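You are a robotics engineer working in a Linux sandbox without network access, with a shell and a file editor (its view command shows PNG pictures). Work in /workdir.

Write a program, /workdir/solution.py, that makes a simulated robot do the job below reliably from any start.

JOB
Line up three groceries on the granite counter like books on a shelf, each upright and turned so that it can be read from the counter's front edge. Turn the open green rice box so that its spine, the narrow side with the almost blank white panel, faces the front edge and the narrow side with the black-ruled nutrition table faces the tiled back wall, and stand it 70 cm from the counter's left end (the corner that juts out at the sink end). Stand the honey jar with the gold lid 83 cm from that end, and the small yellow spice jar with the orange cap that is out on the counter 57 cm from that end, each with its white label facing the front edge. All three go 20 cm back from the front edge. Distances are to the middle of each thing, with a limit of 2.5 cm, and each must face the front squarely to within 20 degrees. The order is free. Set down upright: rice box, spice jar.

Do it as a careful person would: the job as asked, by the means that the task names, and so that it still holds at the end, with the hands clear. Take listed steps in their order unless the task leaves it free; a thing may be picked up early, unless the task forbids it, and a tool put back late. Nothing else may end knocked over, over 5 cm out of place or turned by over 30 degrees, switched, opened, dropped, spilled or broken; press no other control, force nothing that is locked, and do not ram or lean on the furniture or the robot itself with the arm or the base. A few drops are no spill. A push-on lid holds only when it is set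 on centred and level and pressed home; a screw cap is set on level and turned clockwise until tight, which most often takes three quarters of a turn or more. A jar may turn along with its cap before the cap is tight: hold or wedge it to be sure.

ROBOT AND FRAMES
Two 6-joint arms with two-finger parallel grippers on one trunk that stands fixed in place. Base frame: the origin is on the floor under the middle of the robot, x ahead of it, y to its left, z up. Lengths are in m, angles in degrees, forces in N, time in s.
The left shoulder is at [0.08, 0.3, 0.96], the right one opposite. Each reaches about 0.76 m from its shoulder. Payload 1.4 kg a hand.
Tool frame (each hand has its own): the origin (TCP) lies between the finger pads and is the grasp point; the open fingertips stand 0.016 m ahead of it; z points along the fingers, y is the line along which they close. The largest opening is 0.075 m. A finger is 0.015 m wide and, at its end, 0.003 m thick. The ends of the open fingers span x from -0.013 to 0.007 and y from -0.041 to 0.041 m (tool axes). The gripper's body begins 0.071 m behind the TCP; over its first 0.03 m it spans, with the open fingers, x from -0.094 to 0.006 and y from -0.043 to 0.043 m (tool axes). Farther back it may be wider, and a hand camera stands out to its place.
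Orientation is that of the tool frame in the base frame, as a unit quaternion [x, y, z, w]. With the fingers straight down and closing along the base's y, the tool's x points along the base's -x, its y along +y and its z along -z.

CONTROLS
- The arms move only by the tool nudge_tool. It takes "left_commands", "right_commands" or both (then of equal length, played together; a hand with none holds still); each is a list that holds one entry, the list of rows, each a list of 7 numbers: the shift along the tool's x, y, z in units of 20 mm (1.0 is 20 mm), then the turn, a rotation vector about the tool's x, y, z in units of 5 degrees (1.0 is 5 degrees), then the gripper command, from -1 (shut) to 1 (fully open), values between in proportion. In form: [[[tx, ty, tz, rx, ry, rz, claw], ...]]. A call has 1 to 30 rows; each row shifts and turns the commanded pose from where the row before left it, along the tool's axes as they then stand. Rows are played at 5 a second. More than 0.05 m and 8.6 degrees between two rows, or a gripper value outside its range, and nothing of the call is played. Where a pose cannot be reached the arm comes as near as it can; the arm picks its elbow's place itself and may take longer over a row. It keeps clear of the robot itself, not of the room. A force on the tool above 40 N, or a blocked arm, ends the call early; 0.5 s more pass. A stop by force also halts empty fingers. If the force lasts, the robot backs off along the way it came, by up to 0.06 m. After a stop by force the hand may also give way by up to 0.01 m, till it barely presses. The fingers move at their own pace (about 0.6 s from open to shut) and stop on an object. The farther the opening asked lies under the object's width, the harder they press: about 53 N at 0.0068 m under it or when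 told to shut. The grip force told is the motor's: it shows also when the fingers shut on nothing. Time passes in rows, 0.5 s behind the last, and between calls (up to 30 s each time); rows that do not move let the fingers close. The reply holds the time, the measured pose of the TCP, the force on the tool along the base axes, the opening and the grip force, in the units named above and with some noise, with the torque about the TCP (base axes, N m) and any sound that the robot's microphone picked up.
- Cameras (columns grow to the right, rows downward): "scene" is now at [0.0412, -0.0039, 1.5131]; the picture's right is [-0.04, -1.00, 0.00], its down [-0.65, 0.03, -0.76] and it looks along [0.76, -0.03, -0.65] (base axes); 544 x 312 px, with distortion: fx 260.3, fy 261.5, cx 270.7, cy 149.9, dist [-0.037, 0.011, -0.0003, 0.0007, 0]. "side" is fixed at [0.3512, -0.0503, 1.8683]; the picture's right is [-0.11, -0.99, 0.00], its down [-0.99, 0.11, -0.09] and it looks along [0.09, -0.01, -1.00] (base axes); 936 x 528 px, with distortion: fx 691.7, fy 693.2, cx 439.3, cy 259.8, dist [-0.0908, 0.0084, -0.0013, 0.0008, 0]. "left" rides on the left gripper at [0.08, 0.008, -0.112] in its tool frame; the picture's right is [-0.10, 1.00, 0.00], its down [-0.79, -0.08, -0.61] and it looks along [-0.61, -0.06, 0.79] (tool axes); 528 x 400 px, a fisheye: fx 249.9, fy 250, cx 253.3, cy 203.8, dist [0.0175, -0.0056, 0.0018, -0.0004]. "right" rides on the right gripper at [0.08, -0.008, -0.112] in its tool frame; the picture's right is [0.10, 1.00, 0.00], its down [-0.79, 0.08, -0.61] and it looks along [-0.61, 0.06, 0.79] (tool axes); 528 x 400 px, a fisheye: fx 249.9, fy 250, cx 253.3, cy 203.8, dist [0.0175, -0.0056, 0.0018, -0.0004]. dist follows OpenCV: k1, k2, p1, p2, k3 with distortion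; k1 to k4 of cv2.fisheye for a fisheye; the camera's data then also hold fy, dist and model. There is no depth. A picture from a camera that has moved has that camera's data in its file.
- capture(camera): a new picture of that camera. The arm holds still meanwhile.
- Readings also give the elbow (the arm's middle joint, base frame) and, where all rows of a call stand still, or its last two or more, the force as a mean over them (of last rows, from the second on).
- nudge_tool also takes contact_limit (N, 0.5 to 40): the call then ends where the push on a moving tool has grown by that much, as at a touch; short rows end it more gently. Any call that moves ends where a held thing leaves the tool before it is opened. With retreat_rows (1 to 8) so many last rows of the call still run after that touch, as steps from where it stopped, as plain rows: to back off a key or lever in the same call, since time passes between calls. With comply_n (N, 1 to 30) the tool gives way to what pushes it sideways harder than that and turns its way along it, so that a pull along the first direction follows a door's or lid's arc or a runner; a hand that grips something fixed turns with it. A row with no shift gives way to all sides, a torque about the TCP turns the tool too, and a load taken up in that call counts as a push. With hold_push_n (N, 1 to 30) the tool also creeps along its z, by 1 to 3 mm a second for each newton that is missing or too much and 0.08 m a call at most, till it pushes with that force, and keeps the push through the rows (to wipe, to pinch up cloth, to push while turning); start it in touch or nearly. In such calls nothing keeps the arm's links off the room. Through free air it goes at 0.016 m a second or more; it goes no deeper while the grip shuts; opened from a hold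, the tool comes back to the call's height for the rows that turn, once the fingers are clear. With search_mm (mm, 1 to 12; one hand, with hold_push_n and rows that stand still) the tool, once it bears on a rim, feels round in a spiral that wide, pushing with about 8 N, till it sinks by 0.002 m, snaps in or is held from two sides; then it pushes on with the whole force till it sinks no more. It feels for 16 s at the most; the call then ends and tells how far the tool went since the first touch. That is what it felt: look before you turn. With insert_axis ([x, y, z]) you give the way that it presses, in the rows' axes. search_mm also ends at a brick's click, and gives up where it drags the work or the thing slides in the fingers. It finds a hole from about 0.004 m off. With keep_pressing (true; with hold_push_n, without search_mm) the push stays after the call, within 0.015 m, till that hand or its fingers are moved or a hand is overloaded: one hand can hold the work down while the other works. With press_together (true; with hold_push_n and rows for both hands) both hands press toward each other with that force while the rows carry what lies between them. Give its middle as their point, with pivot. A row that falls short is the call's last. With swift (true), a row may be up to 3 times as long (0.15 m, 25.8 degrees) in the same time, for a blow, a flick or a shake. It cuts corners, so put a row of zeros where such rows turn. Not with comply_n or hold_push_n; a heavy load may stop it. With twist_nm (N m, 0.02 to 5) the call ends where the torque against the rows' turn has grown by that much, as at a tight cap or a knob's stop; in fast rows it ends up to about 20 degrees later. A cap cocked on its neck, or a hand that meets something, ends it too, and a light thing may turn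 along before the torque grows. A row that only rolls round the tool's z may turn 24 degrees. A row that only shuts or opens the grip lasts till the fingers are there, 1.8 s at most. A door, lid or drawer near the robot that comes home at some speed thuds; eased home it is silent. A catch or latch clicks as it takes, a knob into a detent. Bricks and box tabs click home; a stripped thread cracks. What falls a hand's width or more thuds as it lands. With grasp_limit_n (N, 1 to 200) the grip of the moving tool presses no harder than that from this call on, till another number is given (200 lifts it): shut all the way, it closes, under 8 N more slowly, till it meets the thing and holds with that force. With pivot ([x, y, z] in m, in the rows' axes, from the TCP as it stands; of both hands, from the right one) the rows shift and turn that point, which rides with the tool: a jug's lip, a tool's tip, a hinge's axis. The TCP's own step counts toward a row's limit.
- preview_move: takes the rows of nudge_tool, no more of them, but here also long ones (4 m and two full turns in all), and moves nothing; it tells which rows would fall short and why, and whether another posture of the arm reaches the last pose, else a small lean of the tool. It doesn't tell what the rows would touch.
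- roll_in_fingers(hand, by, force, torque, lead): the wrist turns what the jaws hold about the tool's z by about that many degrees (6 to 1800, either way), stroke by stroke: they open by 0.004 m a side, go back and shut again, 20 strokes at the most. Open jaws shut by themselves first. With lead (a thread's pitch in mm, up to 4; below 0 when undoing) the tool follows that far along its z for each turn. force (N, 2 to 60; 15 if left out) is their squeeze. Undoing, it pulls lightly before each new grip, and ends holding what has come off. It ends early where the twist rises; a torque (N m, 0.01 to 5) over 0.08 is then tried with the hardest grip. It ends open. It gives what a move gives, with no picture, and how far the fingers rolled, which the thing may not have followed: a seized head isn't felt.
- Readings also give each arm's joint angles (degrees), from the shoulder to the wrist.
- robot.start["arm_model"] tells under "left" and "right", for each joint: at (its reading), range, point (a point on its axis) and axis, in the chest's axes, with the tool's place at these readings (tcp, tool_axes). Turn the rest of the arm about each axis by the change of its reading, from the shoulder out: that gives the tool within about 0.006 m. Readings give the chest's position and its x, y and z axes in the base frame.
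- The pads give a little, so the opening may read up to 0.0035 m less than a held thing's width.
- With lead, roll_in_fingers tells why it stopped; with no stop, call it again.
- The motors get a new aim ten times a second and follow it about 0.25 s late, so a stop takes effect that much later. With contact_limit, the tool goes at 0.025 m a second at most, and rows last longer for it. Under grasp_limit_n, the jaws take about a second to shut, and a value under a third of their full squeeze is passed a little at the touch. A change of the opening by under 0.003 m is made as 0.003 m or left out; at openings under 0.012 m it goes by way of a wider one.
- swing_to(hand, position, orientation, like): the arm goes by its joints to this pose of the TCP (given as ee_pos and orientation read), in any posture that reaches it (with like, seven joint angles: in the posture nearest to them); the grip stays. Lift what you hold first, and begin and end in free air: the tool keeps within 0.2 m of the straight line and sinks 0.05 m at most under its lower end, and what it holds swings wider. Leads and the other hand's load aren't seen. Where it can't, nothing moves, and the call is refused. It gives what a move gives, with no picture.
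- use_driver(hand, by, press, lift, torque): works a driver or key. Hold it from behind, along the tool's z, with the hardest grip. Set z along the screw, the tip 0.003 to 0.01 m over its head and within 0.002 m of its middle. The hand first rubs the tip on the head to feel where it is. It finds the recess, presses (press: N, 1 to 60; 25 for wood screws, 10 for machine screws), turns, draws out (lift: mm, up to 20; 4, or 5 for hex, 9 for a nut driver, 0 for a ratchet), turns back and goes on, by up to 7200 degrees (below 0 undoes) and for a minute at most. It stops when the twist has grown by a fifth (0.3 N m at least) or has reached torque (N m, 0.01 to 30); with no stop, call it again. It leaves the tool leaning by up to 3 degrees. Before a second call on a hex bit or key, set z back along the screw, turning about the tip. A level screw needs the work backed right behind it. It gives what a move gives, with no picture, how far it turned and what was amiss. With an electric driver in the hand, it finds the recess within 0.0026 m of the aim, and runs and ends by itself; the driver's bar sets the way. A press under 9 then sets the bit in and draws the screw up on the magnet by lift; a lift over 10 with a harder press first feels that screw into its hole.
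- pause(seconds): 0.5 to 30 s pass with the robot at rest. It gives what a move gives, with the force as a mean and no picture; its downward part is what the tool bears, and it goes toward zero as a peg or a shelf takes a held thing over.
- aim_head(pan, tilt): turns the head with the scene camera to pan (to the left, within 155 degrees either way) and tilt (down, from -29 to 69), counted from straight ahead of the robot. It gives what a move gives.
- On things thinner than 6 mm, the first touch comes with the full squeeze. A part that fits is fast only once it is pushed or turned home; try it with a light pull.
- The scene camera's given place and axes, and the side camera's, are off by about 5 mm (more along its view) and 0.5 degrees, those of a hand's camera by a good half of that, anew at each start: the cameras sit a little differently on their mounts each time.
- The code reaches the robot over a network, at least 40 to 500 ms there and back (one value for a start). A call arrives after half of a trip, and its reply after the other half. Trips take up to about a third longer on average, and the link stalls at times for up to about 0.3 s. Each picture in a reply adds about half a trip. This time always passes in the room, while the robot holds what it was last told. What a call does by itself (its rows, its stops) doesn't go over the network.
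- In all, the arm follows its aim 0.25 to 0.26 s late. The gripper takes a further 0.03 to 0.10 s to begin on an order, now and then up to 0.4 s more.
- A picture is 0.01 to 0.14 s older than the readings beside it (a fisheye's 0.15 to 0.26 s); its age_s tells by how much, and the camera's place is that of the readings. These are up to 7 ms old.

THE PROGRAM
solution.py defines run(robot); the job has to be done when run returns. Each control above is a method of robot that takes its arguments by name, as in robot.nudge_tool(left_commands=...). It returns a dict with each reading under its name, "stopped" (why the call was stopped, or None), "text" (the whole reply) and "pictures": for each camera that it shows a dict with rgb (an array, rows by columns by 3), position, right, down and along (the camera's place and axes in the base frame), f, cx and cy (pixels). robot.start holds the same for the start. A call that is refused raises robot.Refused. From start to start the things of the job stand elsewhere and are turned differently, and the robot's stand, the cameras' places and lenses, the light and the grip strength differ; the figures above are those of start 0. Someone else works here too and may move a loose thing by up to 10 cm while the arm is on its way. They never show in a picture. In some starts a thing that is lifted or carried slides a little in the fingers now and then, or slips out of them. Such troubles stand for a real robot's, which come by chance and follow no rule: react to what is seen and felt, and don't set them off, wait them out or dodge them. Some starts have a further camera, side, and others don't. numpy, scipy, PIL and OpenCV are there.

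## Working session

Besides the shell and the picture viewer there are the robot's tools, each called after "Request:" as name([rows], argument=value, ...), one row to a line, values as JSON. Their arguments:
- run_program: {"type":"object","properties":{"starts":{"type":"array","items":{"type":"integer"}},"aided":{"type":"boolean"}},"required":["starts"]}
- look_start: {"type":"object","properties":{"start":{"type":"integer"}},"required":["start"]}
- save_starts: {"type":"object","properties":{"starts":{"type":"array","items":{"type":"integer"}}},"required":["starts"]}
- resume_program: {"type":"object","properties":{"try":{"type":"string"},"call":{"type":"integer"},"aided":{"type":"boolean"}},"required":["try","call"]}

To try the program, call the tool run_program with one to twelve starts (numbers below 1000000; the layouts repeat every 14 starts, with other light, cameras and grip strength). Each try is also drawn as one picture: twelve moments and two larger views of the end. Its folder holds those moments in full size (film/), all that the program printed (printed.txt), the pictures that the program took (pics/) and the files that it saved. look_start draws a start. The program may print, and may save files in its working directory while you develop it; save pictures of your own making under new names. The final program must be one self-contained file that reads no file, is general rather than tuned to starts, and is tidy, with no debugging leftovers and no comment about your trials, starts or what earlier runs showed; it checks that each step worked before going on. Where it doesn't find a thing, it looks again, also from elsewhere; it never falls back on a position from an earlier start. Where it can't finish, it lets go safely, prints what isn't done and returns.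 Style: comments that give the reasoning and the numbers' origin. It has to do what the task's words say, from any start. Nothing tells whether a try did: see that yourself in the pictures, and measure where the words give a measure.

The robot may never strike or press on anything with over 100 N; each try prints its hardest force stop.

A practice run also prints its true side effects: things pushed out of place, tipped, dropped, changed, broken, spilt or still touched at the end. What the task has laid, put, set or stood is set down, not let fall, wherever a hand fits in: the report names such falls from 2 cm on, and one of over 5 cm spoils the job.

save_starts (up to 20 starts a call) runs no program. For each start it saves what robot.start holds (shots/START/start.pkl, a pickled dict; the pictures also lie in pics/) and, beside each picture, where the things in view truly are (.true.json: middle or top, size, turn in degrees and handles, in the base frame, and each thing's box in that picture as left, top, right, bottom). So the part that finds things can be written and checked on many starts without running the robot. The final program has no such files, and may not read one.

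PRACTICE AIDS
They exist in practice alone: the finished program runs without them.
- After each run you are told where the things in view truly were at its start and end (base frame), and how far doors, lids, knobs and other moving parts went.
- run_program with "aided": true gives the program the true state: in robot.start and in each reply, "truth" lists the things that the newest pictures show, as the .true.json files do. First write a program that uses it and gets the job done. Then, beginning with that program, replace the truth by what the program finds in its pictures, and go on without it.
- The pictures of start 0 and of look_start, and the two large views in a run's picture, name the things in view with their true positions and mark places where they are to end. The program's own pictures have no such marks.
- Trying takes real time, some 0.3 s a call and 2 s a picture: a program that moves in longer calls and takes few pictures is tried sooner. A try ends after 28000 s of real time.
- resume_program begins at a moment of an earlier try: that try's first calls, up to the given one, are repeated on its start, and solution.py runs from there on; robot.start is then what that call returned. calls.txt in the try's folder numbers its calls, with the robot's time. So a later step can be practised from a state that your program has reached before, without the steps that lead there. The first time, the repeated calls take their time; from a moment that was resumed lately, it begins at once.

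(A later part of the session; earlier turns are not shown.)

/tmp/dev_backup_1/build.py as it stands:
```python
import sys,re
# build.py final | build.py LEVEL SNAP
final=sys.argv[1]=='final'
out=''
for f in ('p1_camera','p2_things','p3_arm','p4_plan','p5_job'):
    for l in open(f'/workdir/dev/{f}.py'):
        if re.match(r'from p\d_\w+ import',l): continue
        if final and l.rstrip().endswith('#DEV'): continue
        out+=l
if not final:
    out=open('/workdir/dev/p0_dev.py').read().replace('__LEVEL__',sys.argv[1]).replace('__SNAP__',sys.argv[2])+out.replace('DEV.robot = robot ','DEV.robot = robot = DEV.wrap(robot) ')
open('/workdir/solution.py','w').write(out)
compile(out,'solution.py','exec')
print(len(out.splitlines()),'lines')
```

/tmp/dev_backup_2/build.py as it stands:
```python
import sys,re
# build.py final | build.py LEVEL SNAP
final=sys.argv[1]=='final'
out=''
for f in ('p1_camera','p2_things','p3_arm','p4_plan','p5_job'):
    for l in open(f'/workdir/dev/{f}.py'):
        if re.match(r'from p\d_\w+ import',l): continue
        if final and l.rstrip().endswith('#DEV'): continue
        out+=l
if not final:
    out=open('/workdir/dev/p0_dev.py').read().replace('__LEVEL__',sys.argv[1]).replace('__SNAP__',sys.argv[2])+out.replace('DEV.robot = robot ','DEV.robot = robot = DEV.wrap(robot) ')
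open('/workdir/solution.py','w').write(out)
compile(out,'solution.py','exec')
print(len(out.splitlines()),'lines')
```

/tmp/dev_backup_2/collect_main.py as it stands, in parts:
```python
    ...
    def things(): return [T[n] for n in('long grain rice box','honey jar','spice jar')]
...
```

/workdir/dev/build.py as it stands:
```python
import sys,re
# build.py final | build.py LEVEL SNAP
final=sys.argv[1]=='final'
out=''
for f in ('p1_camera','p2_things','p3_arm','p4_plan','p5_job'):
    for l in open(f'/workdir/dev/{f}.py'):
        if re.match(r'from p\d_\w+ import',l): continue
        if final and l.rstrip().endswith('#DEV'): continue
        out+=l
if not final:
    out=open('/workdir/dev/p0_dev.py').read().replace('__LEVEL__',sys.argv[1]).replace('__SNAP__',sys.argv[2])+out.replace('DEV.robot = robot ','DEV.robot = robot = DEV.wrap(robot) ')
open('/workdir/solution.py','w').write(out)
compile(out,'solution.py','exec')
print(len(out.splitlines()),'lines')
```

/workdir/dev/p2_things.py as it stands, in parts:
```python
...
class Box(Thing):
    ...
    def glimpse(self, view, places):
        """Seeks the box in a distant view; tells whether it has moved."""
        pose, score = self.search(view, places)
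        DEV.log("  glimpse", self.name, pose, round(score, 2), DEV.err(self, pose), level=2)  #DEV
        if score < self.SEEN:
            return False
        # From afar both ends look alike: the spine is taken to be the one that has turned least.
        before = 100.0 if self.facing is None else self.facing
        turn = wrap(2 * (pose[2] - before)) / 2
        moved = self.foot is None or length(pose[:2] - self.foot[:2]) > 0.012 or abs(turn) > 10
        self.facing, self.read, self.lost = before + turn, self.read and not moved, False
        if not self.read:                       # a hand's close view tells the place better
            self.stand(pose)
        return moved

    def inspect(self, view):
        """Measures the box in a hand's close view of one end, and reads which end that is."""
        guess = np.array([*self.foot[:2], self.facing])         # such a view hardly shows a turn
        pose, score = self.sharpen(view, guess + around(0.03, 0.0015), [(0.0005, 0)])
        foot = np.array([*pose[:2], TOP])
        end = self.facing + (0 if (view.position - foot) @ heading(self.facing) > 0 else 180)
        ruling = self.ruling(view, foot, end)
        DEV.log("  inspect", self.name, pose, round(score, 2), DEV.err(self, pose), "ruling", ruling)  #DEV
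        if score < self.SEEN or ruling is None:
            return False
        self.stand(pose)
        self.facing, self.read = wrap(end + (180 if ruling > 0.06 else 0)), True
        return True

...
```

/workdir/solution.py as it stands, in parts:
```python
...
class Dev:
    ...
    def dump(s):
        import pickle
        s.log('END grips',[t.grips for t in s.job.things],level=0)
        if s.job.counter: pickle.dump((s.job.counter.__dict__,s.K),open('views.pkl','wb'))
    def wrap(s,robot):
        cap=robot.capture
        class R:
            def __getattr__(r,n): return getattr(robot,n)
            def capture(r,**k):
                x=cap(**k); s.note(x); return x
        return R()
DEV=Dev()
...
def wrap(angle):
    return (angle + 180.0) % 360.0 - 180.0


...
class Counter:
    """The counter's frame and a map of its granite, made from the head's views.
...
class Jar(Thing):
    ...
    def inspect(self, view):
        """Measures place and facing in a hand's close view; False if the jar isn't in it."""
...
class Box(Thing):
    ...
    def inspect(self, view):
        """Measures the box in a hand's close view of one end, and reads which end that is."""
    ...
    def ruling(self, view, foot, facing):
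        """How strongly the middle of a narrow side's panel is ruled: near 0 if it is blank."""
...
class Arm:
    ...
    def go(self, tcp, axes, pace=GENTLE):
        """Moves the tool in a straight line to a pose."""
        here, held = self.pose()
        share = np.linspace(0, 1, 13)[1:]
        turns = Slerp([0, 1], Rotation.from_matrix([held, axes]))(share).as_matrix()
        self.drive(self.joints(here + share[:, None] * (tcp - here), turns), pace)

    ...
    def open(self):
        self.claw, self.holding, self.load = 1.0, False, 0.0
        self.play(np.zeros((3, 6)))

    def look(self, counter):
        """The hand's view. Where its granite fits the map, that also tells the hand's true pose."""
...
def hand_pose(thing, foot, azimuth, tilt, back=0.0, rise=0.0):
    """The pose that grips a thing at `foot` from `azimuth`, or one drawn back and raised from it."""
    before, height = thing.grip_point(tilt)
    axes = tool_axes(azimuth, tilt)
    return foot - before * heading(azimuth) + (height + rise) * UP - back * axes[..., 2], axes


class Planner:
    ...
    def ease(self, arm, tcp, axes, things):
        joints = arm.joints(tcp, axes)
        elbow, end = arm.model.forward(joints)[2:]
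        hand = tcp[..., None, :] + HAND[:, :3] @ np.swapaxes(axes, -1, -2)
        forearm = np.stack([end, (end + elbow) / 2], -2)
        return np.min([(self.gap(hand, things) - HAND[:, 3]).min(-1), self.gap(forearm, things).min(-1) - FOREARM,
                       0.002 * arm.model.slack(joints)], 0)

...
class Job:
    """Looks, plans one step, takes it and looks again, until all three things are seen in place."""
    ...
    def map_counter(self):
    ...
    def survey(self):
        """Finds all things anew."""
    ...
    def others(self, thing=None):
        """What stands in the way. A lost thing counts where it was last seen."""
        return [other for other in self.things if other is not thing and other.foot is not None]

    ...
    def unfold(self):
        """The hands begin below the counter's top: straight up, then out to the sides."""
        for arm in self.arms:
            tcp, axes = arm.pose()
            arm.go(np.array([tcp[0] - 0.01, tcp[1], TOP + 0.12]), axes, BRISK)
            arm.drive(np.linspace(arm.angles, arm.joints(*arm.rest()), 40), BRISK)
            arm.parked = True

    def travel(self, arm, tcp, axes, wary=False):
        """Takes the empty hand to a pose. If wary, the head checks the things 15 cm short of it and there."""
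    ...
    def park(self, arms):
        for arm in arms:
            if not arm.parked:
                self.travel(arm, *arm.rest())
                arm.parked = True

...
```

```bash
cd /workdir && python3 dev/build.py 1 0 && cat >> solution.py <<'EOF'


def run(robot):
    DEV.robot = robot = DEV.wrap(robot)
    job = Job(robot); DEV.job = job
    job.unfold(); job.map_counter(); job.survey()
    box = job.things[0]; arm = job.arms[1]
    DEV.LEVEL = 0
    for tilt in (62, 45, 35):
        for back in (0.09, 0.04):
            az = 90 + wrap(2 * (box.facing - 90)) / 2
            pose = hand_pose(box, box.foot, az, tilt, back)
            e = job.planner.ease(arm, *pose, job.others(box))
            if e < 0.008: print("skip", tilt, back, e); continue
            try:
                if back == 0.09: job.travel(arm, *pose)
                else: arm.go(*pose)
                v = arm.look(job.counter); ok = box.inspect(v)
                print(tilt, back, ok, round(box.facing), box.ruling(v, box.foot, az + 180))
                if back == 0.04: arm.go(*hand_pose(box, box.foot, az, tilt, 0.09))
            except Mishap as m: print(m)
    job.park(job.arms); DEV.dump()
EOF
```

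```text
1440 lines
```

Request:
run_program(starts=[60,64,67], aided=true)

```text
start 60: the program ran to its end; ended at 30 s after 18 calls; force stops 0; side effects: none; picture: runs/019_start60/film.png
truly, at the start (base frame, m): long grain rice box middle [0.508, -0.122, 0.985], turned -90.0 degrees; counter front strip top [0.48, -0.35, 0.9], turned -90.0 degrees; honey jar middle [0.549, -0.393, 0.948], turned -127.0 degrees; spice jar middle [0.544, 0.215, 0.95], turned -135.0 degrees; lid middle [0.544, 0.215, 0.994], turned -135.0 degrees; lid middle [0.549, -0.393, 0.992], turned -127.0 degrees; top left drawer unit drawer middle [0.593, 0.39, 0.78], slid to 0.0 (shut 0.0, open 0.475); kitchen scale tare button middle [0.654, 0.465, 0.919], slid to -0.0 (shut 0.0, open 0.002); second left drawer unit drawer middle [0.593, 0.39, 0.636], slid to 0.0 (shut 0.0, open 0.475); right pan cupboard door middle [0.394, -0.221, 0.511], turned to 0.0 degrees (shut 0.0, open 108.0); water jug middle [0.72, 0.29, 0.972], turned 110.0 degrees; top right drawer unit drawer middle [0.593, -0.6, 0.78], slid to 0.0 (shut 0.0, open 0.475)
truly, at the end (base frame, m): long grain rice box middle [0.508, -0.122, 0.985], turned -90.0 degrees; counter front strip top [0.48, -0.35, 0.9], turned -90.0 degrees; honey jar middle [0.549, -0.393, 0.948], turned -127.0 degrees; spice jar middle [0.544, 0.215, 0.95], turned -135.0 degrees
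truly, parts that move: top left drawer unit drawer slides from 0 (shut) to 475 (open) mm: 0 at the start, 0 to 0 on the way, 0 at the end; kitchen scale tare button slides from 0 (shut) to 2 (open) mm: -0 at the start, -0 to -0 on the way, -0 at the end; second left drawer unit drawer slides from 0 (shut) to 475 (open) mm: 0 at the start, 0 to 0 on the way, 0 at the end; right pan cupboard door turns from 0 (shut) to 108 (open) degrees: 0 at the start, 0 to 0 on the way, 0 at the end; top right drawer unit drawer slides from 0 (shut) to 475 (open) mm: 0 at the start, 0 to 0 on the way, 0 at the end
 13.2 corner [0.348 0.648 0.9  ] 0.05028213988153192
skip 62 0.09 -0.06593633109951645
skip 62 0.04 -0.02334617648355254
skip 45 0.09 -0.05438794831619225
skip 45 0.04 -0.04000005488654472
skip 35 0.09 -0.05164364746597516
skip 35 0.04 -0.04002513579742333
 13.2 END grips [0, 0, 0]

start 64: the program ran to its end; ended at 58 s after 31 calls; force stops 0; side effects: none; picture: runs/019_start64/film.png
truly, at the start (base frame, m): long grain rice box middle [0.501, -0.105, 0.985], turned -90.0 degrees; counter front strip top [0.48, -0.35, 0.9], turned -90.0 degrees; honey jar middle [0.549, -0.248, 0.948], turned -120.0 degrees; spice jar middle [0.572, 0.231, 0.95], turned 55.0 degrees; lid middle [0.549, -0.248, 0.992], turned -120.0 degrees; lid middle [0.572, 0.231, 0.994], turned 55.0 degrees; top left drawer unit drawer middle [0.593, 0.39, 0.78], slid to 0.0 (shut 0.0, open 0.475); kitchen scale tare button middle [0.654, 0.465, 0.919], slid to -0.0 (shut 0.0, open 0.002); second left drawer unit drawer middle [0.593, 0.39, 0.636], slid to 0.0 (shut 0.0, open 0.475); right pan cupboard door middle [0.394, -0.221, 0.511], turned to 0.0 degrees (shut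 0.0, open 108.0); water jug middle [0.72, 0.29, 0.972], turned 110.0 degrees; top right drawer unit drawer middle [0.593, -0.6, 0.78], slid to 0.0 (shut 0.0, open 0.475)
truly, at the end (base frame, m): long grain rice box middle [0.5, -0.106, 0.985], turned -89.0 degrees; counter front strip top [0.48, -0.35, 0.9], turned -90.0 degrees; honey jar middle [0.549, -0.248, 0.948], turned -120.0 degrees; spice jar middle [0.572, 0.231, 0.95], turned 55.0 degrees
truly, parts that move: top left drawer unit drawer slides from 0 (shut) to 475 (open) mm: 0 at the start, 0 to 0 on the way, 0 at the end; kitchen scale tare button slides from 0 (shut) to 2 (open) mm: -0 at the start, -0 to -0 on the way, -0 at the end; second left drawer unit drawer slides from 0 (shut) to 475 (open) mm: 0 at the start, 0 to 0 on the way, 0 at the end; right pan cupboard door turns from 0 (shut) to 108 (open) degrees: 0 at the start, 0 to 0 on the way, 0 at the end; top right drawer unit drawer slides from 0 (shut) to 475 (open) mm: 0 at the start, 0 to 0 on the way, 0 at the end
 12.4 corner [0.351 0.648 0.9  ] 0.037785143184655784
skip 62 0.09 -0.012862823149557586
62 0.04 True 86 0.23592857
skip 45 0.09 -0.013933583730073338
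45 0.04 True 86 0.196262
 49.2      (MOVED long grain rice box [0.008 0.    0.002] 0.0 z0 0.9 tilt 5 )
skip 35 0.09 -0.0333973028824081
skip 35 0.04 -0.006288215616596062
 53.7      (MOVED long grain rice box [-0.009 -0.001 -0.002] 1.0 z0 0.9 tilt 0 )
 57.9 END grips [0, 0, 0]

start 67: the program ran to its end; ended at 25 s after 18 calls; force stops 0; side effects: none; picture: runs/019_start67/film.png
truly, at the start (base frame, m): long grain rice box middle [0.495, -0.173, 0.985], turned -90.0 degrees; counter front strip top [0.48, -0.35, 0.9], turned -90.0 degrees; honey jar middle [0.542, -0.39, 0.948], turned -172.0 degrees; spice jar middle [0.516, 0.22, 0.95], turned -137.0 degrees; lid middle [0.516, 0.22, 0.994], turned -137.0 degrees; lid middle [0.542, -0.39, 0.992], turned -172.0 degrees; top left drawer unit drawer middle [0.593, 0.39, 0.78], slid to 0.0 (shut 0.0, open 0.475); kitchen scale tare button middle [0.654, 0.465, 0.919], slid to -0.0 (shut 0.0, open 0.002); right pan cupboard door middle [0.394, -0.221, 0.511], turned to 0.0 degrees (shut 0.0, open 108.0); second left drawer unit drawer middle [0.593, 0.39, 0.636], slid to 0.0 (shut 0.0, open 0.475); top right drawer unit drawer middle [0.593, -0.6, 0.78], slid to 0.0 (shut 0.0, open 0.475); water jug middle [0.72, 0.29, 0.972], turned 110.0 degrees
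truly, at the end (base frame, m): long grain rice box middle [0.495, -0.173, 0.985], turned -90.0 degrees; counter front strip top [0.48, -0.35, 0.9], turned -90.0 degrees; honey jar middle [0.542, -0.39, 0.948], turned -172.0 degrees; spice jar middle [0.516, 0.22, 0.95], turned -137.0 degrees
truly, parts that move: top left drawer unit drawer slides from 0 (shut) to 475 (open) mm: 0 at the start, 0 to 0 on the way, 0 at the end; kitchen scale tare button slides from 0 (shut) to 2 (open) mm: -0 at the start, -0 to -0 on the way, -0 at the end; right pan cupboard door turns from 0 (shut) to 108 (open) degrees: 0 at the start, 0 to 0 on the way, 0 at the end; second left drawer unit drawer slides from 0 (shut) to 475 (open) mm: 0 at the start, 0 to 0 on the way, 0 at the end; top right drawer unit drawer slides from 0 (shut) to 475 (open) mm: 0 at the start, 0 to 0 on the way, 0 at the end
 12.3 corner [0.35  0.648 0.9  ] 0.031094607775648517
skip 62 0.09 -0.08626802487630186
skip 62 0.04 -0.055192790660991135
skip 45 0.09 -0.0674966080715783
skip 45 0.04 -0.05359739889798959
skip 35 0.09 -0.061739611350241266
skip 35 0.04 -0.05032259197819713
 12.3 END grips [0, 0, 0]
```

```bash
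cd /workdir && python3 - <<'EOF'
def sub(f, a, b):
    s=open(f).read()
    assert s.count(a)==1,(f,a,s.count(a))
    open(f,'w').write(s.replace(a,b))
f='dev/p2_things.py'
sub(f,'''        self.facing, self.read = wrap(end + (180 if ruling > 0.06 else 0)), True
''','''        # The table's black rules vary the brightness by 0.2, the blank panel's grain by 0.01.
        self.facing, self.read = wrap(end + (180 if ruling > 0.06 else 0)), True
''')
sub(f,'''        # From afar both ends look alike: the spine is taken to be the one that has turned least.
        before = 100.0 if self.facing is None else self.facing
''','''        # From afar both ends look alike. Until a hand has read one, the spine is taken to be
        # the end that has turned least or, at first sight, the left one.
        before = 90.0 if self.facing is None else self.facing
''')
EOF
python3 dev/build.py final && awk 'length>120{print FILENAME": "FNR": "length}' solution.py; grep -n "DEV\|open(\|truth" solution.py; python3 - <<'EOF'
import ast,collections,re
src=open('/workdir/solution.py').read()
t=ast.parse(src)
words=collections.Counter(re.findall(r'[A-Za-z_]\w*',re.sub(r'#.*','',src)))
defs=set()
for n in ast.walk(t):
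    if isinstance(n,(ast.FunctionDef,ast.ClassDef)): defs.add(n.name)
    if isinstance(n,ast.Attribute) and isinstance(n.ctx,ast.Store): defs.add(n.attr)
    if isinstance(n,ast.Name) and isinstance(n.ctx,ast.Store): defs.add(n.id)
    if isinstance(n,ast.alias): defs.add((n.asname or n.name).split('.')[0])
print('once:',[d for d in defs if words[d]<2])
stores={n.attr for n in ast.walk(t) if isinstance(n,ast.Attribute) and isinstance(n.ctx,ast.Store)}
loads={n.attr for n in ast.walk(t) if isinstance(n,ast.Attribute) and isinstance(n.ctx,ast.Load)}
print('attr never read:',stores-loads)
for f in ast.walk(t):
    if isinstance(f,ast.FunctionDef):
        st={n.id for n in ast.walk(f) if isinstance(n,ast.Name) and isinstance(n.ctx,ast.Store)}|{a.arg for a in f.args.args}
        ld={n.id for n in ast.walk(f) if isinstance(n,ast.Name) and isinstance(n.ctx,ast.Load)}
        u=st-ld-{'_','self'}
        if u: print(f.name,u)
EOF
```

```text
1370 lines
912:    def open(self):
1269:            arm.open()
1320:            arm.open()
once: []
attr never read: set()
grip_point {'tilt'}
```

Request:
run_program(starts=[2002,2003,2004,2005,2006,2007,2008])

```text
start 2002: the program ran to its end; ended at 224 s after 116 calls; force stops 0; side effects: none; picture: runs/020_start2002/film.png
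truly, at the start (base frame, m): long grain rice box middle [0.502, -0.081, 0.985], turned -90.0 degrees; counter front strip top [0.48, -0.35, 0.9], turned -90.0 degrees; honey jar middle [0.513, -0.208, 0.948], turned -163.0 degrees; spice jar middle [0.521, 0.228, 0.95], turned 4.0 degrees; lid middle [0.513, -0.208, 0.992], turned -163.0 degrees; lid middle [0.521, 0.228, 0.994], turned 4.0 degrees; top left drawer unit drawer middle [0.593, 0.39, 0.78], slid to 0.0 (shut 0.0, open 0.475); kitchen scale tare button middle [0.654, 0.465, 0.919], slid to -0.0 (shut 0.0, open 0.002); second left drawer unit drawer middle [0.593, 0.39, 0.636], slid to 0.0 (shut 0.0, open 0.475); right pan cupboard door middle [0.394, -0.221, 0.511], turned to 0.0 degrees (shut 0.0, open 108.0); water jug middle [0.72, 0.29, 0.972], turned 110.0 degrees; top right drawer unit drawer middle [0.593, -0.6, 0.78], slid to 0.0 (shut 0.0, open 0.475)
truly, at the end (base frame, m): long grain rice box middle [0.541, -0.053, 0.985], turned -4.0 degrees; counter front strip top [0.48, -0.35, 0.9], turned -90.0 degrees; honey jar middle [0.558, -0.178, 0.948], turned -81.0 degrees; spice jar middle [0.551, 0.089, 0.95], turned -89.0 degrees
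truly, parts that move: top left drawer unit drawer slides from 0 (shut) to 475 (open) mm: 0 at the start, 0 to 0 on the way, 0 at the end; kitchen scale tare button slides from 0 (shut) to 2 (open) mm: -0 at the start, -0 to -0 on the way, -0 at the end; second left drawer unit drawer slides from 0 (shut) to 475 (open) mm: 0 at the start, 0 to 0 on the way, 0 at the end; right pan cupboard door turns from 0 (shut) to 108 (open) degrees: 0 at the start, 0 to 0 on the way, 0 at the end; top right drawer unit drawer slides from 0 (shut) to 475 (open) mm: 0 at the start, 0 to 0 on the way, 0 at the end; left stove knob turns from 0 (shut) to 165 (open) degrees: 0 at the start, 0 to 0 on the way, 0 at the end
Done: the rice box stands 69.7 cm from the left end and 18.8 cm from the front edge, turned by -3 degrees.
Done: the honey jar stands 82.5 cm from the left end and 20.7 cm from the front edge, turned by 10 degrees.
Done: the spice jar stands 55.9 cm from the left end and 20.1 cm from the front edge, turned by -1 degrees.

start 2003: the program ran to its end; ended at 214 s after 113 calls; force stops 0; side effects: none; picture: runs/020_start2003/film.png
truly, at the start (base frame, m): long grain rice box middle [0.468, -0.036, 0.985], turned -90.0 degrees; counter front strip top [0.48, -0.35, 0.9], turned -90.0 degrees; honey jar middle [0.55, -0.409, 0.948], turned 146.0 degrees; spice jar middle [0.529, 0.211, 0.95], turned 8.0 degrees; lid middle [0.529, 0.211, 0.994], turned 8.0 degrees; lid middle [0.55, -0.409, 0.992], turned 146.0 degrees; top left drawer unit drawer middle [0.593, 0.39, 0.78], slid to 0.0 (shut 0.0, open 0.475); kitchen scale tare button middle [0.654, 0.465, 0.919], slid to -0.0 (shut 0.0, open 0.002); second left drawer unit drawer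 middle [0.593, 0.39, 0.636], slid to 0.0 (shut 0.0, open 0.475); right pan cupboard door middle [0.394, -0.221, 0.511], turned to 0.0 degrees (shut 0.0, open 108.0); water jug middle [0.72, 0.29, 0.972], turned 110.0 degrees; top right drawer unit drawer middle [0.593, -0.6, 0.78], slid to 0.0 (shut 0.0, open 0.475)
truly, at the end (base frame, m): long grain rice box middle [0.542, -0.048, 0.985], turned -1.0 degrees; counter front strip top [0.48, -0.35, 0.9], turned -90.0 degrees; honey jar middle [0.547, -0.175, 0.948], turned -89.0 degrees; spice jar middle [0.547, 0.089, 0.95], turned -88.0 degrees
truly, parts that move: top left drawer unit drawer slides from 0 (shut) to 475 (open) mm: 0 at the start, 0 to 0 on the way, 0 at the end; kitchen scale tare button slides from 0 (shut) to 2 (open) mm: -0 at the start, -0 to -0 on the way, -0 at the end; second left drawer unit drawer slides from 0 (shut) to 475 (open) mm: 0 at the start, 0 to 0 on the way, 0 at the end; right pan cupboard door turns from 0 (shut) to 108 (open) degrees: 0 at the start, 0 to 0 on the way, 0 at the end; top right drawer unit drawer slides from 0 (shut) to 475 (open) mm: 0 at the start, 0 to 0 on the way, 0 at the end; left stove knob turns from 0 (shut) to 165 (open) degrees: 0 at the start, 0 to 0 on the way, 0 at the end; second right drawer unit drawer slides from 0 (shut) to 475 (open) mm: 0 at the start, 0 to 0 on the way, 0 at the end
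Done: the rice box stands 69.5 cm from the left end and 19.0 cm from the front edge, turned by 0 degrees.
Done: the honey jar stands 82.3 cm from the left end and 19.6 cm from the front edge, turned by -1 degrees.
Done: the spice jar stands 55.8 cm from the left end and 19.6 cm from the front edge, turned by -2 degrees.

start 2004: the program ran to its end; ended at 248 s after 113 calls; force stops 0; side effects: none; picture: runs/020_start2004/film.png
truly, at the start (base frame, m): long grain rice box middle [0.458, -0.09, 0.985], turned -90.0 degrees; counter front strip top [0.43, -0.3, 0.9], turned -90.0 degrees; honey jar middle [0.494, -0.344, 0.948], turned -86.0 degrees; spice jar middle [0.473, 0.281, 0.95], turned -58.0 degrees; lid middle [0.473, 0.281, 0.994], turned -58.0 degrees; lid middle [0.494, -0.344, 0.992], turned -86.0 degrees; top left drawer unit drawer middle [0.543, 0.44, 0.78], slid to 0.0 (shut 0.0, open 0.475); water jug middle [0.67, 0.34, 0.972], turned 110.0 degrees; kitchen scale tare button middle [0.604, 0.515, 0.919], slid to -0.0 (shut 0.0, open 0.002); left stove knob middle [0.604, -0.61, 0.958], turned to 0.0 degrees (shut 0.0, open 165.0); top right drawer unit drawer middle [0.543, -0.55, 0.78], slid to 0.0 (shut 0.0, open 0.475)
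truly, at the end (base frame, m): long grain rice box middle [0.486, 0.002, 0.985], turned 1.0 degrees; counter front strip top [0.43, -0.3, 0.9], turned -90.0 degrees; honey jar middle [0.498, -0.129, 0.948], turned -91.0 degrees; spice jar middle [0.501, 0.134, 0.95], turned -88.0 degrees
truly, parts that move: top left drawer unit drawer slides from 0 (shut) to 475 (open) mm: 0 at the start, 0 to 0 on the way, 0 at the end; kitchen scale tare button slides from 0 (shut) to 2 (open) mm: -0 at the start, -0 to -0 on the way, -0 at the end; left stove knob turns from 0 (shut) to 165 (open) degrees: 0 at the start, 0 to 0 on the way, 0 at the end; top right drawer unit drawer slides from 0 (shut) to 475 (open) mm: 0 at the start, 0 to 0 on the way, 0 at the end; second left drawer unit drawer slides from 0 (shut) to 475 (open) mm: 0 at the start, 0 to 0 on the way, 0 at the end; second right drawer unit drawer slides from 0 (shut) to 475 (open) mm: 0 at the start, 0 to 0 on the way, 0 at the end
Done: the rice box stands 69.5 cm from the left end and 18.4 cm from the front edge, turned by 1 degrees.
Done: the honey jar stands 82.5 cm from the left end and 19.6 cm from the front edge, turned by -1 degrees.
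Done: the spice jar stands 56.2 cm from the left end and 20.0 cm from the front edge, turned by 1 degrees.

start 2005: the program ran to its end; ended at 253 s after 144 calls; force stops 0; side effects: none; picture: runs/020_start2005/film.png
truly, at the start (base frame, m): long grain rice box middle [0.477, 0.003, 0.985], turned -90.0 degrees; counter front strip top [0.48, -0.25, 0.9], turned -90.0 degrees; honey jar middle [0.511, -0.299, 0.948], turned 56.0 degrees; spice jar middle [0.521, 0.31, 0.95], turned -35.0 degrees; lid middle [0.511, -0.299, 0.992], turned 56.0 degrees; lid middle [0.521, 0.31, 0.994], turned -35.0 degrees; top left drawer unit drawer middle [0.593, 0.49, 0.78], slid to 0.0 (shut 0.0, open 0.475); top right drawer unit drawer middle [0.593, -0.5, 0.78], slid to 0.0 (shut 0.0, open 0.475); right pan cupboard door middle [0.394, -0.121, 0.511], turned to 0.0 degrees (shut 0.0, open 108.0); left pan cupboard door middle [0.394, 0.121, 0.511], turned to 0.0 degrees (shut 0.0, open 108.0); second left drawer unit drawer middle [0.593, 0.49, 0.636], slid to 0.0 (shut 0.0, open 0.475); second right drawer unit drawer middle [0.593, -0.5, 0.636], slid to 0.0 (shut 0.0, open 0.475); water jug middle [0.72, 0.39, 0.972], turned 110.0 degrees; kitchen scale tare button middle [0.654, 0.565, 0.919], slid to -0.0 (shut 0.0, open 0.002); left stove knob middle [0.654, -0.56, 0.958], turned to 0.0 degrees (shut 0.0, open 165.0)
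truly, at the end (base frame, m): long grain rice box middle [0.544, 0.055, 0.985], turned -1.0 degrees; counter front strip top [0.48, -0.25, 0.9], turned -90.0 degrees; honey jar middle [0.554, -0.073, 0.948], turned -92.0 degrees; spice jar middle [0.546, 0.189, 0.95], turned -91.0 degrees
truly, parts that move: top left drawer unit drawer slides from 0 (shut) to 475 (open) mm: 0 at the start, 0 to 0 on the way, 0 at the end; top right drawer unit drawer slides from 0 (shut) to 475 (open) mm: 0 at the start, 0 to 0 on the way, 0 at the end; right pan cupboard door turns from 0 (shut) to 108 (open) degrees: 0 at the start, 0 to 0 on the way, 0 at the end; left pan cupboard door turns from 0 (shut) to 108 (open) degrees: 0 at the start, 0 to 0 on the way, 0 at the end; second left drawer unit drawer slides from 0 (shut) to 475 (open) mm: 0 at the start, 0 to 0 on the way, 0 at the end; second right drawer unit drawer slides from 0 (shut) to 475 (open) mm: 0 at the start, 0 to 0 on the way, 0 at the end; kitchen scale tare button slides from 0 (shut) to 2 (open) mm: -0 at the start, -0 to -0 on the way, -0 at the end; left stove knob turns from 0 (shut) to 165 (open) degrees: 0 at the start, 0 to 0 on the way, 0 at the end
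Done: the rice box stands 69.2 cm from the left end and 19.3 cm from the front edge, turned by 0 degrees.
Done: the honey jar stands 82.0 cm from the left end and 20.2 cm from the front edge, turned by -2 degrees.
Done: the spice jar stands 55.9 cm from the left end and 19.5 cm from the front edge, turned by -2 degrees.

start 2006: the program ran to its end; ended at 216 s after 121 calls; force stops 0; side effects: none; picture: runs/020_start2006/film.png
truly, at the start (base frame, m): long grain rice box middle [0.508, -0.122, 0.985], turned -90.0 degrees; counter front strip top [0.48, -0.35, 0.9], turned -90.0 degrees; honey jar middle [0.549, -0.393, 0.948], turned -127.0 degrees; spice jar middle [0.544, 0.215, 0.95], turned -135.0 degrees; lid middle [0.544, 0.215, 0.994], turned -135.0 degrees; lid middle [0.549, -0.393, 0.992], turned -127.0 degrees; top left drawer unit drawer middle [0.593, 0.39, 0.78], slid to 0.0 (shut 0.0, open 0.475); kitchen scale tare button middle [0.654, 0.465, 0.919], slid to -0.0 (shut 0.0, open 0.002); second left drawer unit drawer middle [0.593, 0.39, 0.636], slid to 0.0 (shut 0.0, open 0.475); right pan cupboard door middle [0.394, -0.221, 0.511], turned to 0.0 degrees (shut 0.0, open 108.0); water jug middle [0.72, 0.29, 0.972], turned 110.0 degrees; top right drawer unit drawer middle [0.593, -0.6, 0.78], slid to 0.0 (shut 0.0, open 0.475)
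truly, at the end (base frame, m): long grain rice box middle [0.538, -0.045, 0.985], turned -1.0 degrees; counter front strip top [0.48, -0.35, 0.9], turned -90.0 degrees; honey jar middle [0.549, -0.179, 0.948], turned -91.0 degrees; spice jar middle [0.548, 0.082, 0.95], turned -88.0 degrees
truly, parts that move: top left drawer unit drawer slides from 0 (shut) to 475 (open) mm: 0 at the start, 0 to 0 on the way, 0 at the end; kitchen scale tare button slides from 0 (shut) to 2 (open) mm: -0 at the start, -0 to -0 on the way, -0 at the end; second left drawer unit drawer slides from 0 (shut) to 475 (open) mm: 0 at the start, 0 to 0 on the way, 0 at the end; right pan cupboard door turns from 0 (shut) to 108 (open) degrees: 0 at the start, 0 to 0 on the way, 0 at the end; top right drawer unit drawer slides from 0 (shut) to 475 (open) mm: 0 at the start, 0 to 0 on the way, 0 at the end; left stove knob turns from 0 (shut) to 165 (open) degrees: 0 at the start, 0 to 0 on the way, 0 at the end; second right drawer unit drawer slides from 0 (shut) to 475 (open) mm: 0 at the start, 0 to 0 on the way, 0 at the end; blender speed dial turns from 0 (shut) to 120 (open) degrees: 0 at the start, 0 to 0 on the way, 0 at the end
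Done: the rice box stands 69.0 cm from the left end and 18.7 cm from the front edge, turned by -0 degrees.
Done: the honey jar stands 82.5 cm from the left end and 19.9 cm from the front edge, turned by -0 degrees.
Done: the spice jar stands 56.4 cm from the left end and 19.7 cm from the front edge, turned by 1 degrees.

start 2007: the program ran to its end; ended at 296 s after 135 calls; force stops 0; side effects: none; picture: runs/020_start2007/film.png
truly, at the start (base frame, m): long grain rice box middle [0.469, 0.023, 0.985], turned -90.0 degrees; counter front strip top [0.48, -0.25, 0.9], turned -90.0 degrees; honey jar middle [0.521, -0.126, 0.948], turned 167.0 degrees; spice jar middle [0.523, 0.327, 0.95], turned -95.0 degrees; lid middle [0.523, 0.327, 0.994], turned -95.0 degrees; lid middle [0.521, -0.126, 0.992], turned 167.0 degrees; top left drawer unit drawer middle [0.593, 0.49, 0.78], slid to 0.0 (shut 0.0, open 0.475); top right drawer unit drawer middle [0.593, -0.5, 0.78], slid to 0.0 (shut 0.0, open 0.475); right pan cupboard door middle [0.394, -0.121, 0.511], turned to 0.0 degrees (shut 0.0, open 108.0); left pan cupboard door middle [0.394, 0.121, 0.511], turned to 0.0 degrees (shut 0.0, open 108.0); second left drawer unit drawer middle [0.593, 0.49, 0.636], slid to 0.0 (shut 0.0, open 0.475); second right drawer unit drawer middle [0.593, -0.5, 0.636], slid to 0.0 (shut 0.0, open 0.475); water jug middle [0.72, 0.39, 0.972], turned 110.0 degrees; left stove knob middle [0.654, -0.56, 0.958], turned to 0.0 degrees (shut 0.0, open 165.0); kitchen scale tare button middle [0.654, 0.565, 0.919], slid to -0.0 (shut 0.0, open 0.002)
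truly, at the end (base frame, m): long grain rice box middle [0.543, 0.049, 0.985], turned 0.0 degrees; counter front strip top [0.48, -0.25, 0.9], turned -90.0 degrees; honey jar middle [0.554, -0.079, 0.948], turned -89.0 degrees; spice jar middle [0.549, 0.185, 0.95], turned -91.0 degrees
truly, parts that move: top left drawer unit drawer slides from 0 (shut) to 475 (open) mm: 0 at the start, 0 to 0 on the way, 0 at the end; top right drawer unit drawer slides from 0 (shut) to 475 (open) mm: 0 at the start, 0 to 0 on the way, 0 at the end; right pan cupboard door turns from 0 (shut) to 108 (open) degrees: 0 at the start, 0 to 0 on the way, 0 at the end; left pan cupboard door turns from 0 (shut) to 108 (open) degrees: 0 at the start, 0 to 0 on the way, 0 at the end; second left drawer unit drawer slides from 0 (shut) to 475 (open) mm: 0 at the start, 0 to 0 on the way, 0 at the end; second right drawer unit drawer slides from 0 (shut) to 475 (open) mm: 0 at the start, 0 to 0 on the way, 0 at the end; left stove knob turns from 0 (shut) to 165 (open) degrees: 0 at the start, 0 to 0 on the way, 0 at the end; kitchen scale tare button slides from 0 (shut) to 2 (open) mm: -0 at the start, -0 to -0 on the way, -0 at the end
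Looking again: the right hand does not get where it is sent.
Done: the rice box stands 69.8 cm from the left end and 19.4 cm from the front edge, turned by 1 degrees.
Done: the honey jar stands 82.5 cm from the left end and 20.1 cm from the front edge, turned by -0 degrees.
Done: the spice jar stands 56.2 cm from the left end and 19.8 cm from the front edge, turned by -1 degrees.

start 2008: the program ran to its end; ended at 296 s after 176 calls; force stops 0; side effects: none; picture: runs/020_start2008/film.png
truly, at the start (base frame, m): long grain rice box middle [0.456, -0.112, 0.985], turned -90.0 degrees; counter front strip top [0.48, -0.35, 0.9], turned -90.0 degrees; honey jar middle [0.511, -0.278, 0.948], turned -74.0 degrees; spice jar middle [0.519, 0.233, 0.95], turned 125.0 degrees; lid middle [0.511, -0.278, 0.992], turned -73.0 degrees; lid middle [0.519, 0.233, 0.994], turned 125.0 degrees; top left drawer unit drawer middle [0.593, 0.39, 0.78], slid to 0.0 (shut 0.0, open 0.475); kitchen scale tare button middle [0.654, 0.465, 0.919], slid to -0.0 (shut 0.0, open 0.002); second left drawer unit drawer middle [0.593, 0.39, 0.636], slid to 0.0 (shut 0.0, open 0.475); right pan cupboard door middle [0.394, -0.221, 0.511], turned to 0.0 degrees (shut 0.0, open 108.0); water jug middle [0.72, 0.29, 0.972], turned 110.0 degrees; top right drawer unit drawer middle [0.593, -0.6, 0.78], slid to 0.0 (shut 0.0, open 0.475)
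truly, at the end (base frame, m): long grain rice box middle [0.539, -0.046, 0.985], turned -1.0 degrees; counter front strip top [0.48, -0.35, 0.9], turned -90.0 degrees; honey jar middle [0.549, -0.179, 0.948], turned -91.0 degrees; spice jar middle [0.549, 0.087, 0.95], turned -89.0 degrees
truly, parts that move: top left drawer unit drawer slides from 0 (shut) to 475 (open) mm: 0 at the start, 0 to 0 on the way, 0 at the end; kitchen scale tare button slides from 0 (shut) to 2 (open) mm: -0 at the start, -0 to -0 on the way, -0 at the end; second left drawer unit drawer slides from 0 (shut) to 475 (open) mm: 0 at the start, 0 to 0 on the way, 0 at the end; right pan cupboard door turns from 0 (shut) to 108 (open) degrees: 0 at the start, 0 to 0 on the way, 0 at the end; top right drawer unit drawer slides from 0 (shut) to 475 (open) mm: 0 at the start, 0 to 0 on the way, 0 at the end; left stove knob turns from 0 (shut) to 165 (open) degrees: 0 at the start, 0 to 0 on the way, 0 at the end
Looking again: the right arm was stopped: stopped in row 7 (right hand): the held thing left the tool; the commanded pose is now the measured one.
Done: the rice box stands 69.2 cm from the left end and 18.8 cm from the front edge, turned by -0 degrees.
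Done: the honey jar stands 82.5 cm from the left end and 19.8 cm from the front edge, turned by -0 degrees.
Done: the spice jar stands 55.9 cm from the left end and 19.9 cm from the front edge, turned by 2 degrees.
```

```bash
cd /workdir && ls runs/020_start2008 && ls runs/020_start2008/pics | grep png | tr '\n' ' ' && cut -c1-150 runs/020_start2008/calls.txt | sed -n '55,125p'
```

```text
calls.txt
film
film.png
pics
printed.txt
solution.py
000_left.png 000_right.png 000_scene.png 000_side.png 008_scene.png 010_scene.png 012_scene.png 014_scene.png 016_scene.png 018_scene.png 020_scene.png 025_scene.png 027_scene.png 029_left.png 034_left.png 045_left.png 059_left.png 065_scene.png 067_scene.png 069_right.png 074_right.png 089_scene.png 091_scene.png 094_scene.png 096_scene.png 098_right.png 102_right.png 113_right.png 126_right.png 131_scene.png 133_scene.png 135_left.png 139_left.png 151_left.png 166_left.png 168_scene.png 170_scene.png 172_left.png 176_left.png 186_left.png 196_left.png 200_scene.png 202_scene.png 55 98.5 s nudge_tool
56 98.5 s capture
57 100.5 s pause
58 100.6 s capture
59 102.2 s nudge_tool
60 103.8 s nudge_tool
61 105.0 s pause
62 105.0 s capture
63 107.0 s nudge_tool
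64 108.6 s nudge_tool
65 112.2 s nudge_tool
66 114.0 s nudge_tool
67 116.0 s nudge_tool
68 117.4 s nudge_tool
69 120.3 s nudge_tool
70 121.7 s nudge_tool
71 124.1 s nudge_tool
72 124.9 s swing_to
73 130.5 s nudge_tool
74 130.6 s capture
75 133.0 s aim_head
76 133.1 s capture
77 138.5 s nudge_tool
78 139.9 s aim_head
79 140.0 s capture
80 142.7 s nudge_tool
81 142.8 s capture
82 144.7 s pause
83 144.8 s capture
84 146.2 s nudge_tool
85 147.8 s nudge_tool
86 148.9 s pause
87 149.0 s capture
88 150.9 s nudge_tool
89 152.7 s nudge_tool
90 156.3 s nudge_tool
91 158.1 s nudge_tool
92 159.7 s nudge_tool
93 161.3 s nudge_tool
94 163.4 s nudge_tool
95 164.4 s pause
96 164.5 s capture
97 166.0 s nudge_tool
98 167.6 s nudge_tool
99 169.2 s nudge_tool
100 171.0 s nudge_tool
101 174.4 s nudge_tool
102 175.4 s nudge_tool
103 177.0 s nudge_tool
104 178.8 s nudge_tool
105 181.2 s nudge_tool
106 182.3 s pause
107 182.4 s capture
108 187.1 s nudge_tool
109 190.9 s nudge_tool
110 194.9 s nudge_tool
111 195.0 s capture
112 198.6 s nudge_tool
113 198.7 s capture
114 200.6 s pause
115 200.7 s capture
116 202.4 s nudge_tool
117 204.0 s nudge_tool
118 205.1 s pause
119 205.2 s capture
120 207.1 s nudge_tool
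121 210.1 s nudge_tool
122 212.5 s nudge_tool
123 213.9 s nudge_tool
124 215.1 s nudge_tool
125 216.3 s nudge_tool
```

View /workdir/runs/020_start2008/film.png

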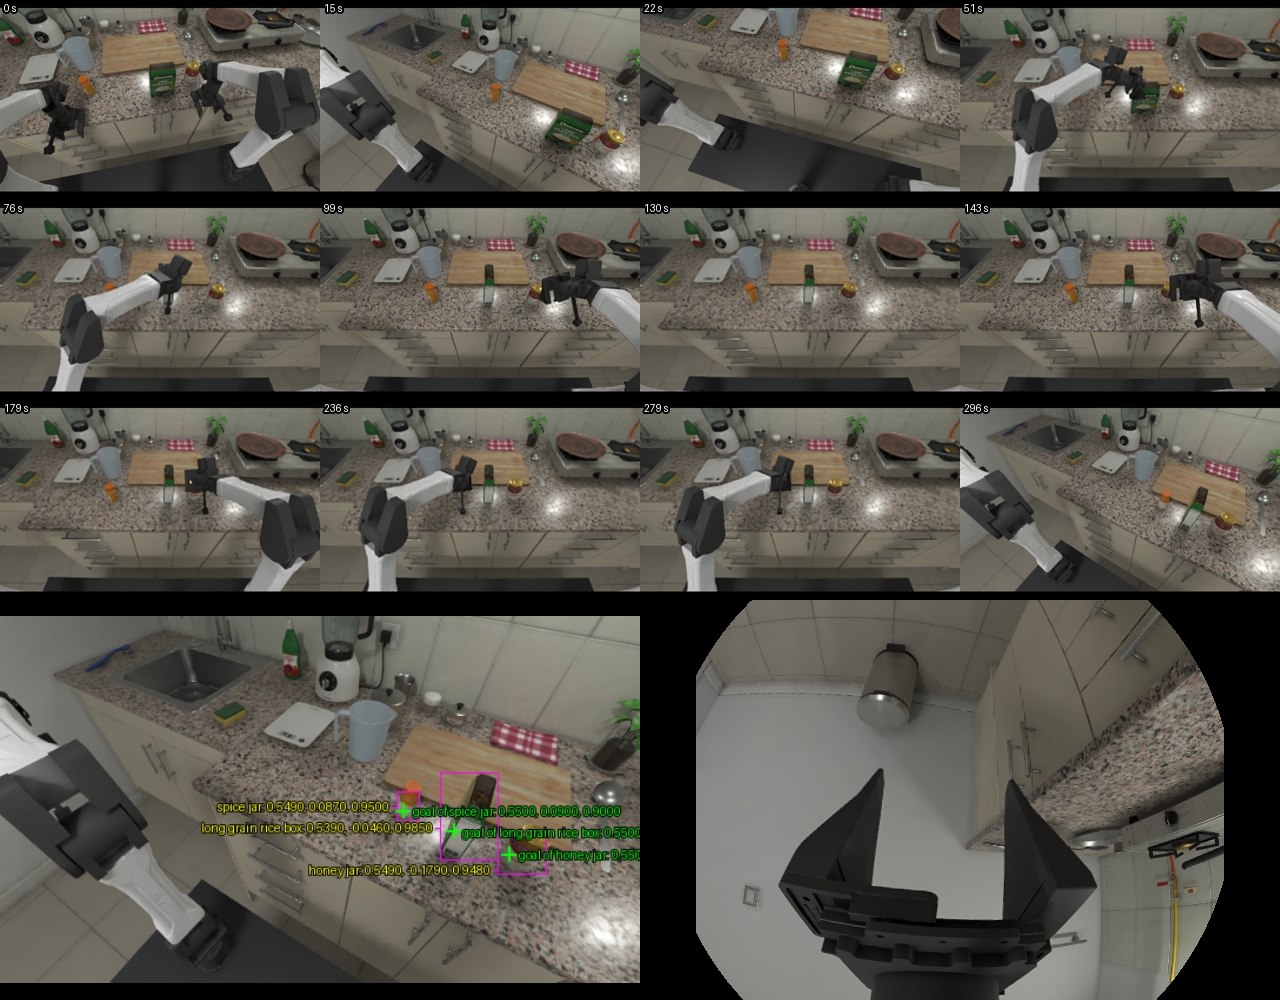

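```bash
cd /workdir && cp solution.py /tmp/final_v1.py && python3 dev/build.py 0 0
```

```text
1442 lines
```

Request:
run_program(starts=[2007,2008], aided=true)

```text
start 2007: the program ran to its end; ended at 253 s after 117 calls; force stops 0; side effects: none; picture: runs/021_start2007/film.png
truly, at the start (base frame, m): long grain rice box middle [0.469, 0.023, 0.985], turned -90.0 degrees; counter front strip top [0.48, -0.25, 0.9], turned -90.0 degrees; honey jar middle [0.521, -0.126, 0.948], turned 167.0 degrees; spice jar middle [0.523, 0.327, 0.95], turned -95.0 degrees; lid middle [0.523, 0.327, 0.994], turned -95.0 degrees; lid middle [0.521, -0.126, 0.992], turned 167.0 degrees; top left drawer unit drawer middle [0.593, 0.49, 0.78], slid to 0.0 (shut 0.0, open 0.475); top right drawer unit drawer middle [0.593, -0.5, 0.78], slid to 0.0 (shut 0.0, open 0.475); right pan cupboard door middle [0.394, -0.121, 0.511], turned to 0.0 degrees (shut 0.0, open 108.0); left pan cupboard door middle [0.394, 0.121, 0.511], turned to 0.0 degrees (shut 0.0, open 108.0); second left drawer unit drawer middle [0.593, 0.49, 0.636], slid to 0.0 (shut 0.0, open 0.475); second right drawer unit drawer middle [0.593, -0.5, 0.636], slid to 0.0 (shut 0.0, open 0.475); water jug middle [0.72, 0.39, 0.972], turned 110.0 degrees; left stove knob middle [0.654, -0.56, 0.958], turned to 0.0 degrees (shut 0.0, open 165.0); kitchen scale tare button middle [0.654, 0.565, 0.919], slid to -0.0 (shut 0.0, open 0.002)
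truly, at the end (base frame, m): long grain rice box middle [0.545, 0.051, 0.985], turned -1.0 degrees; counter front strip top [0.48, -0.25, 0.9], turned -90.0 degrees; honey jar middle [0.552, -0.08, 0.948], turned -91.0 degrees; spice jar middle [0.544, 0.184, 0.95], turned -90.0 degrees
truly, parts that move: top left drawer unit drawer slides from 0 (shut) to 475 (open) mm: 0 at the start, 0 to 0 on the way, 0 at the end; top right drawer unit drawer slides from 0 (shut) to 475 (open) mm: 0 at the start, 0 to 0 on the way, 0 at the end; right pan cupboard door turns from 0 (shut) to 108 (open) degrees: 0 at the start, 0 to 0 on the way, 0 at the end; left pan cupboard door turns from 0 (shut) to 108 (open) degrees: 0 at the start, 0 to 0 on the way, 0 at the end; second left drawer unit drawer slides from 0 (shut) to 475 (open) mm: 0 at the start, 0 to 0 on the way, 0 at the end; second right drawer unit drawer slides from 0 (shut) to 475 (open) mm: 0 at the start, 0 to 0 on the way, 0 at the end; left stove knob turns from 0 (shut) to 165 (open) degrees: 0 at the start, 0 to 0 on the way, 0 at the end; kitchen scale tare button slides from 0 (shut) to 2 (open) mm: -0 at the start, -0 to -0 on the way, -0 at the end
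 13.8 corner [0.349 0.748 0.9  ] 0.14165815542028842
Done: the rice box stands 69.6 cm from the left end and 19.3 cm from the front edge, turned by 0 degrees.
Done: the honey jar stands 82.6 cm from the left end and 19.9 cm from the front edge, turned by -1 degrees.
Done: the spice jar stands 56.4 cm from the left end and 19.3 cm from the front edge, turned by -1 degrees.
252.5 END grips [1, 1, 1]

start 2008: the program ran to its end; ended at 237 s after 136 calls; force stops 0; side effects: none; picture: runs/021_start2008/film.png
truly, at the start (base frame, m): long grain rice box middle [0.456, -0.112, 0.985], turned -90.0 degrees; counter front strip top [0.48, -0.35, 0.9], turned -90.0 degrees; honey jar middle [0.511, -0.278, 0.948], turned -74.0 degrees; spice jar middle [0.519, 0.233, 0.95], turned 125.0 degrees; lid middle [0.511, -0.278, 0.992], turned -73.0 degrees; lid middle [0.519, 0.233, 0.994], turned 125.0 degrees; top left drawer unit drawer middle [0.593, 0.39, 0.78], slid to 0.0 (shut 0.0, open 0.475); kitchen scale tare button middle [0.654, 0.465, 0.919], slid to -0.0 (shut 0.0, open 0.002); second left drawer unit drawer middle [0.593, 0.39, 0.636], slid to 0.0 (shut 0.0, open 0.475); right pan cupboard door middle [0.394, -0.221, 0.511], turned to 0.0 degrees (shut 0.0, open 108.0); water jug middle [0.72, 0.29, 0.972], turned 110.0 degrees; top right drawer unit drawer middle [0.593, -0.6, 0.78], slid to 0.0 (shut 0.0, open 0.475)
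truly, at the end (base frame, m): long grain rice box middle [0.536, -0.047, 0.985], turned -2.0 degrees; counter front strip top [0.48, -0.35, 0.9], turned -90.0 degrees; honey jar middle [0.544, -0.179, 0.948], turned -94.0 degrees; spice jar middle [0.548, 0.085, 0.95], turned -88.0 degrees
truly, parts that move: top left drawer unit drawer slides from 0 (shut) to 475 (open) mm: 0 at the start, 0 to 0 on the way, 0 at the end; kitchen scale tare button slides from 0 (shut) to 2 (open) mm: -0 at the start, -0 to -0 on the way, -0 at the end; second left drawer unit drawer slides from 0 (shut) to 475 (open) mm: 0 at the start, 0 to 0 on the way, 0 at the end; right pan cupboard door turns from 0 (shut) to 108 (open) degrees: 0 at the start, 0 to 0 on the way, 0 at the end; top right drawer unit drawer slides from 0 (shut) to 475 (open) mm: 0 at the start, 0 to 0 on the way, 0 at the end; left stove knob turns from 0 (shut) to 165 (open) degrees: 0 at the start, 0 to 0 on the way, 0 at the end
 12.4 corner [0.351 0.647 0.9  ] 0.035805654206894806
Done: the rice box stands 69.2 cm from the left end and 18.5 cm from the front edge, turned by -1 degrees.
Done: the honey jar stands 82.5 cm from the left end and 19.4 cm from the front edge, turned by -3 degrees.
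Done: the spice jar stands 56.2 cm from the left end and 19.8 cm from the front edge, turned by 1 degrees.
234.1 END grips [1, 1, 2]
```

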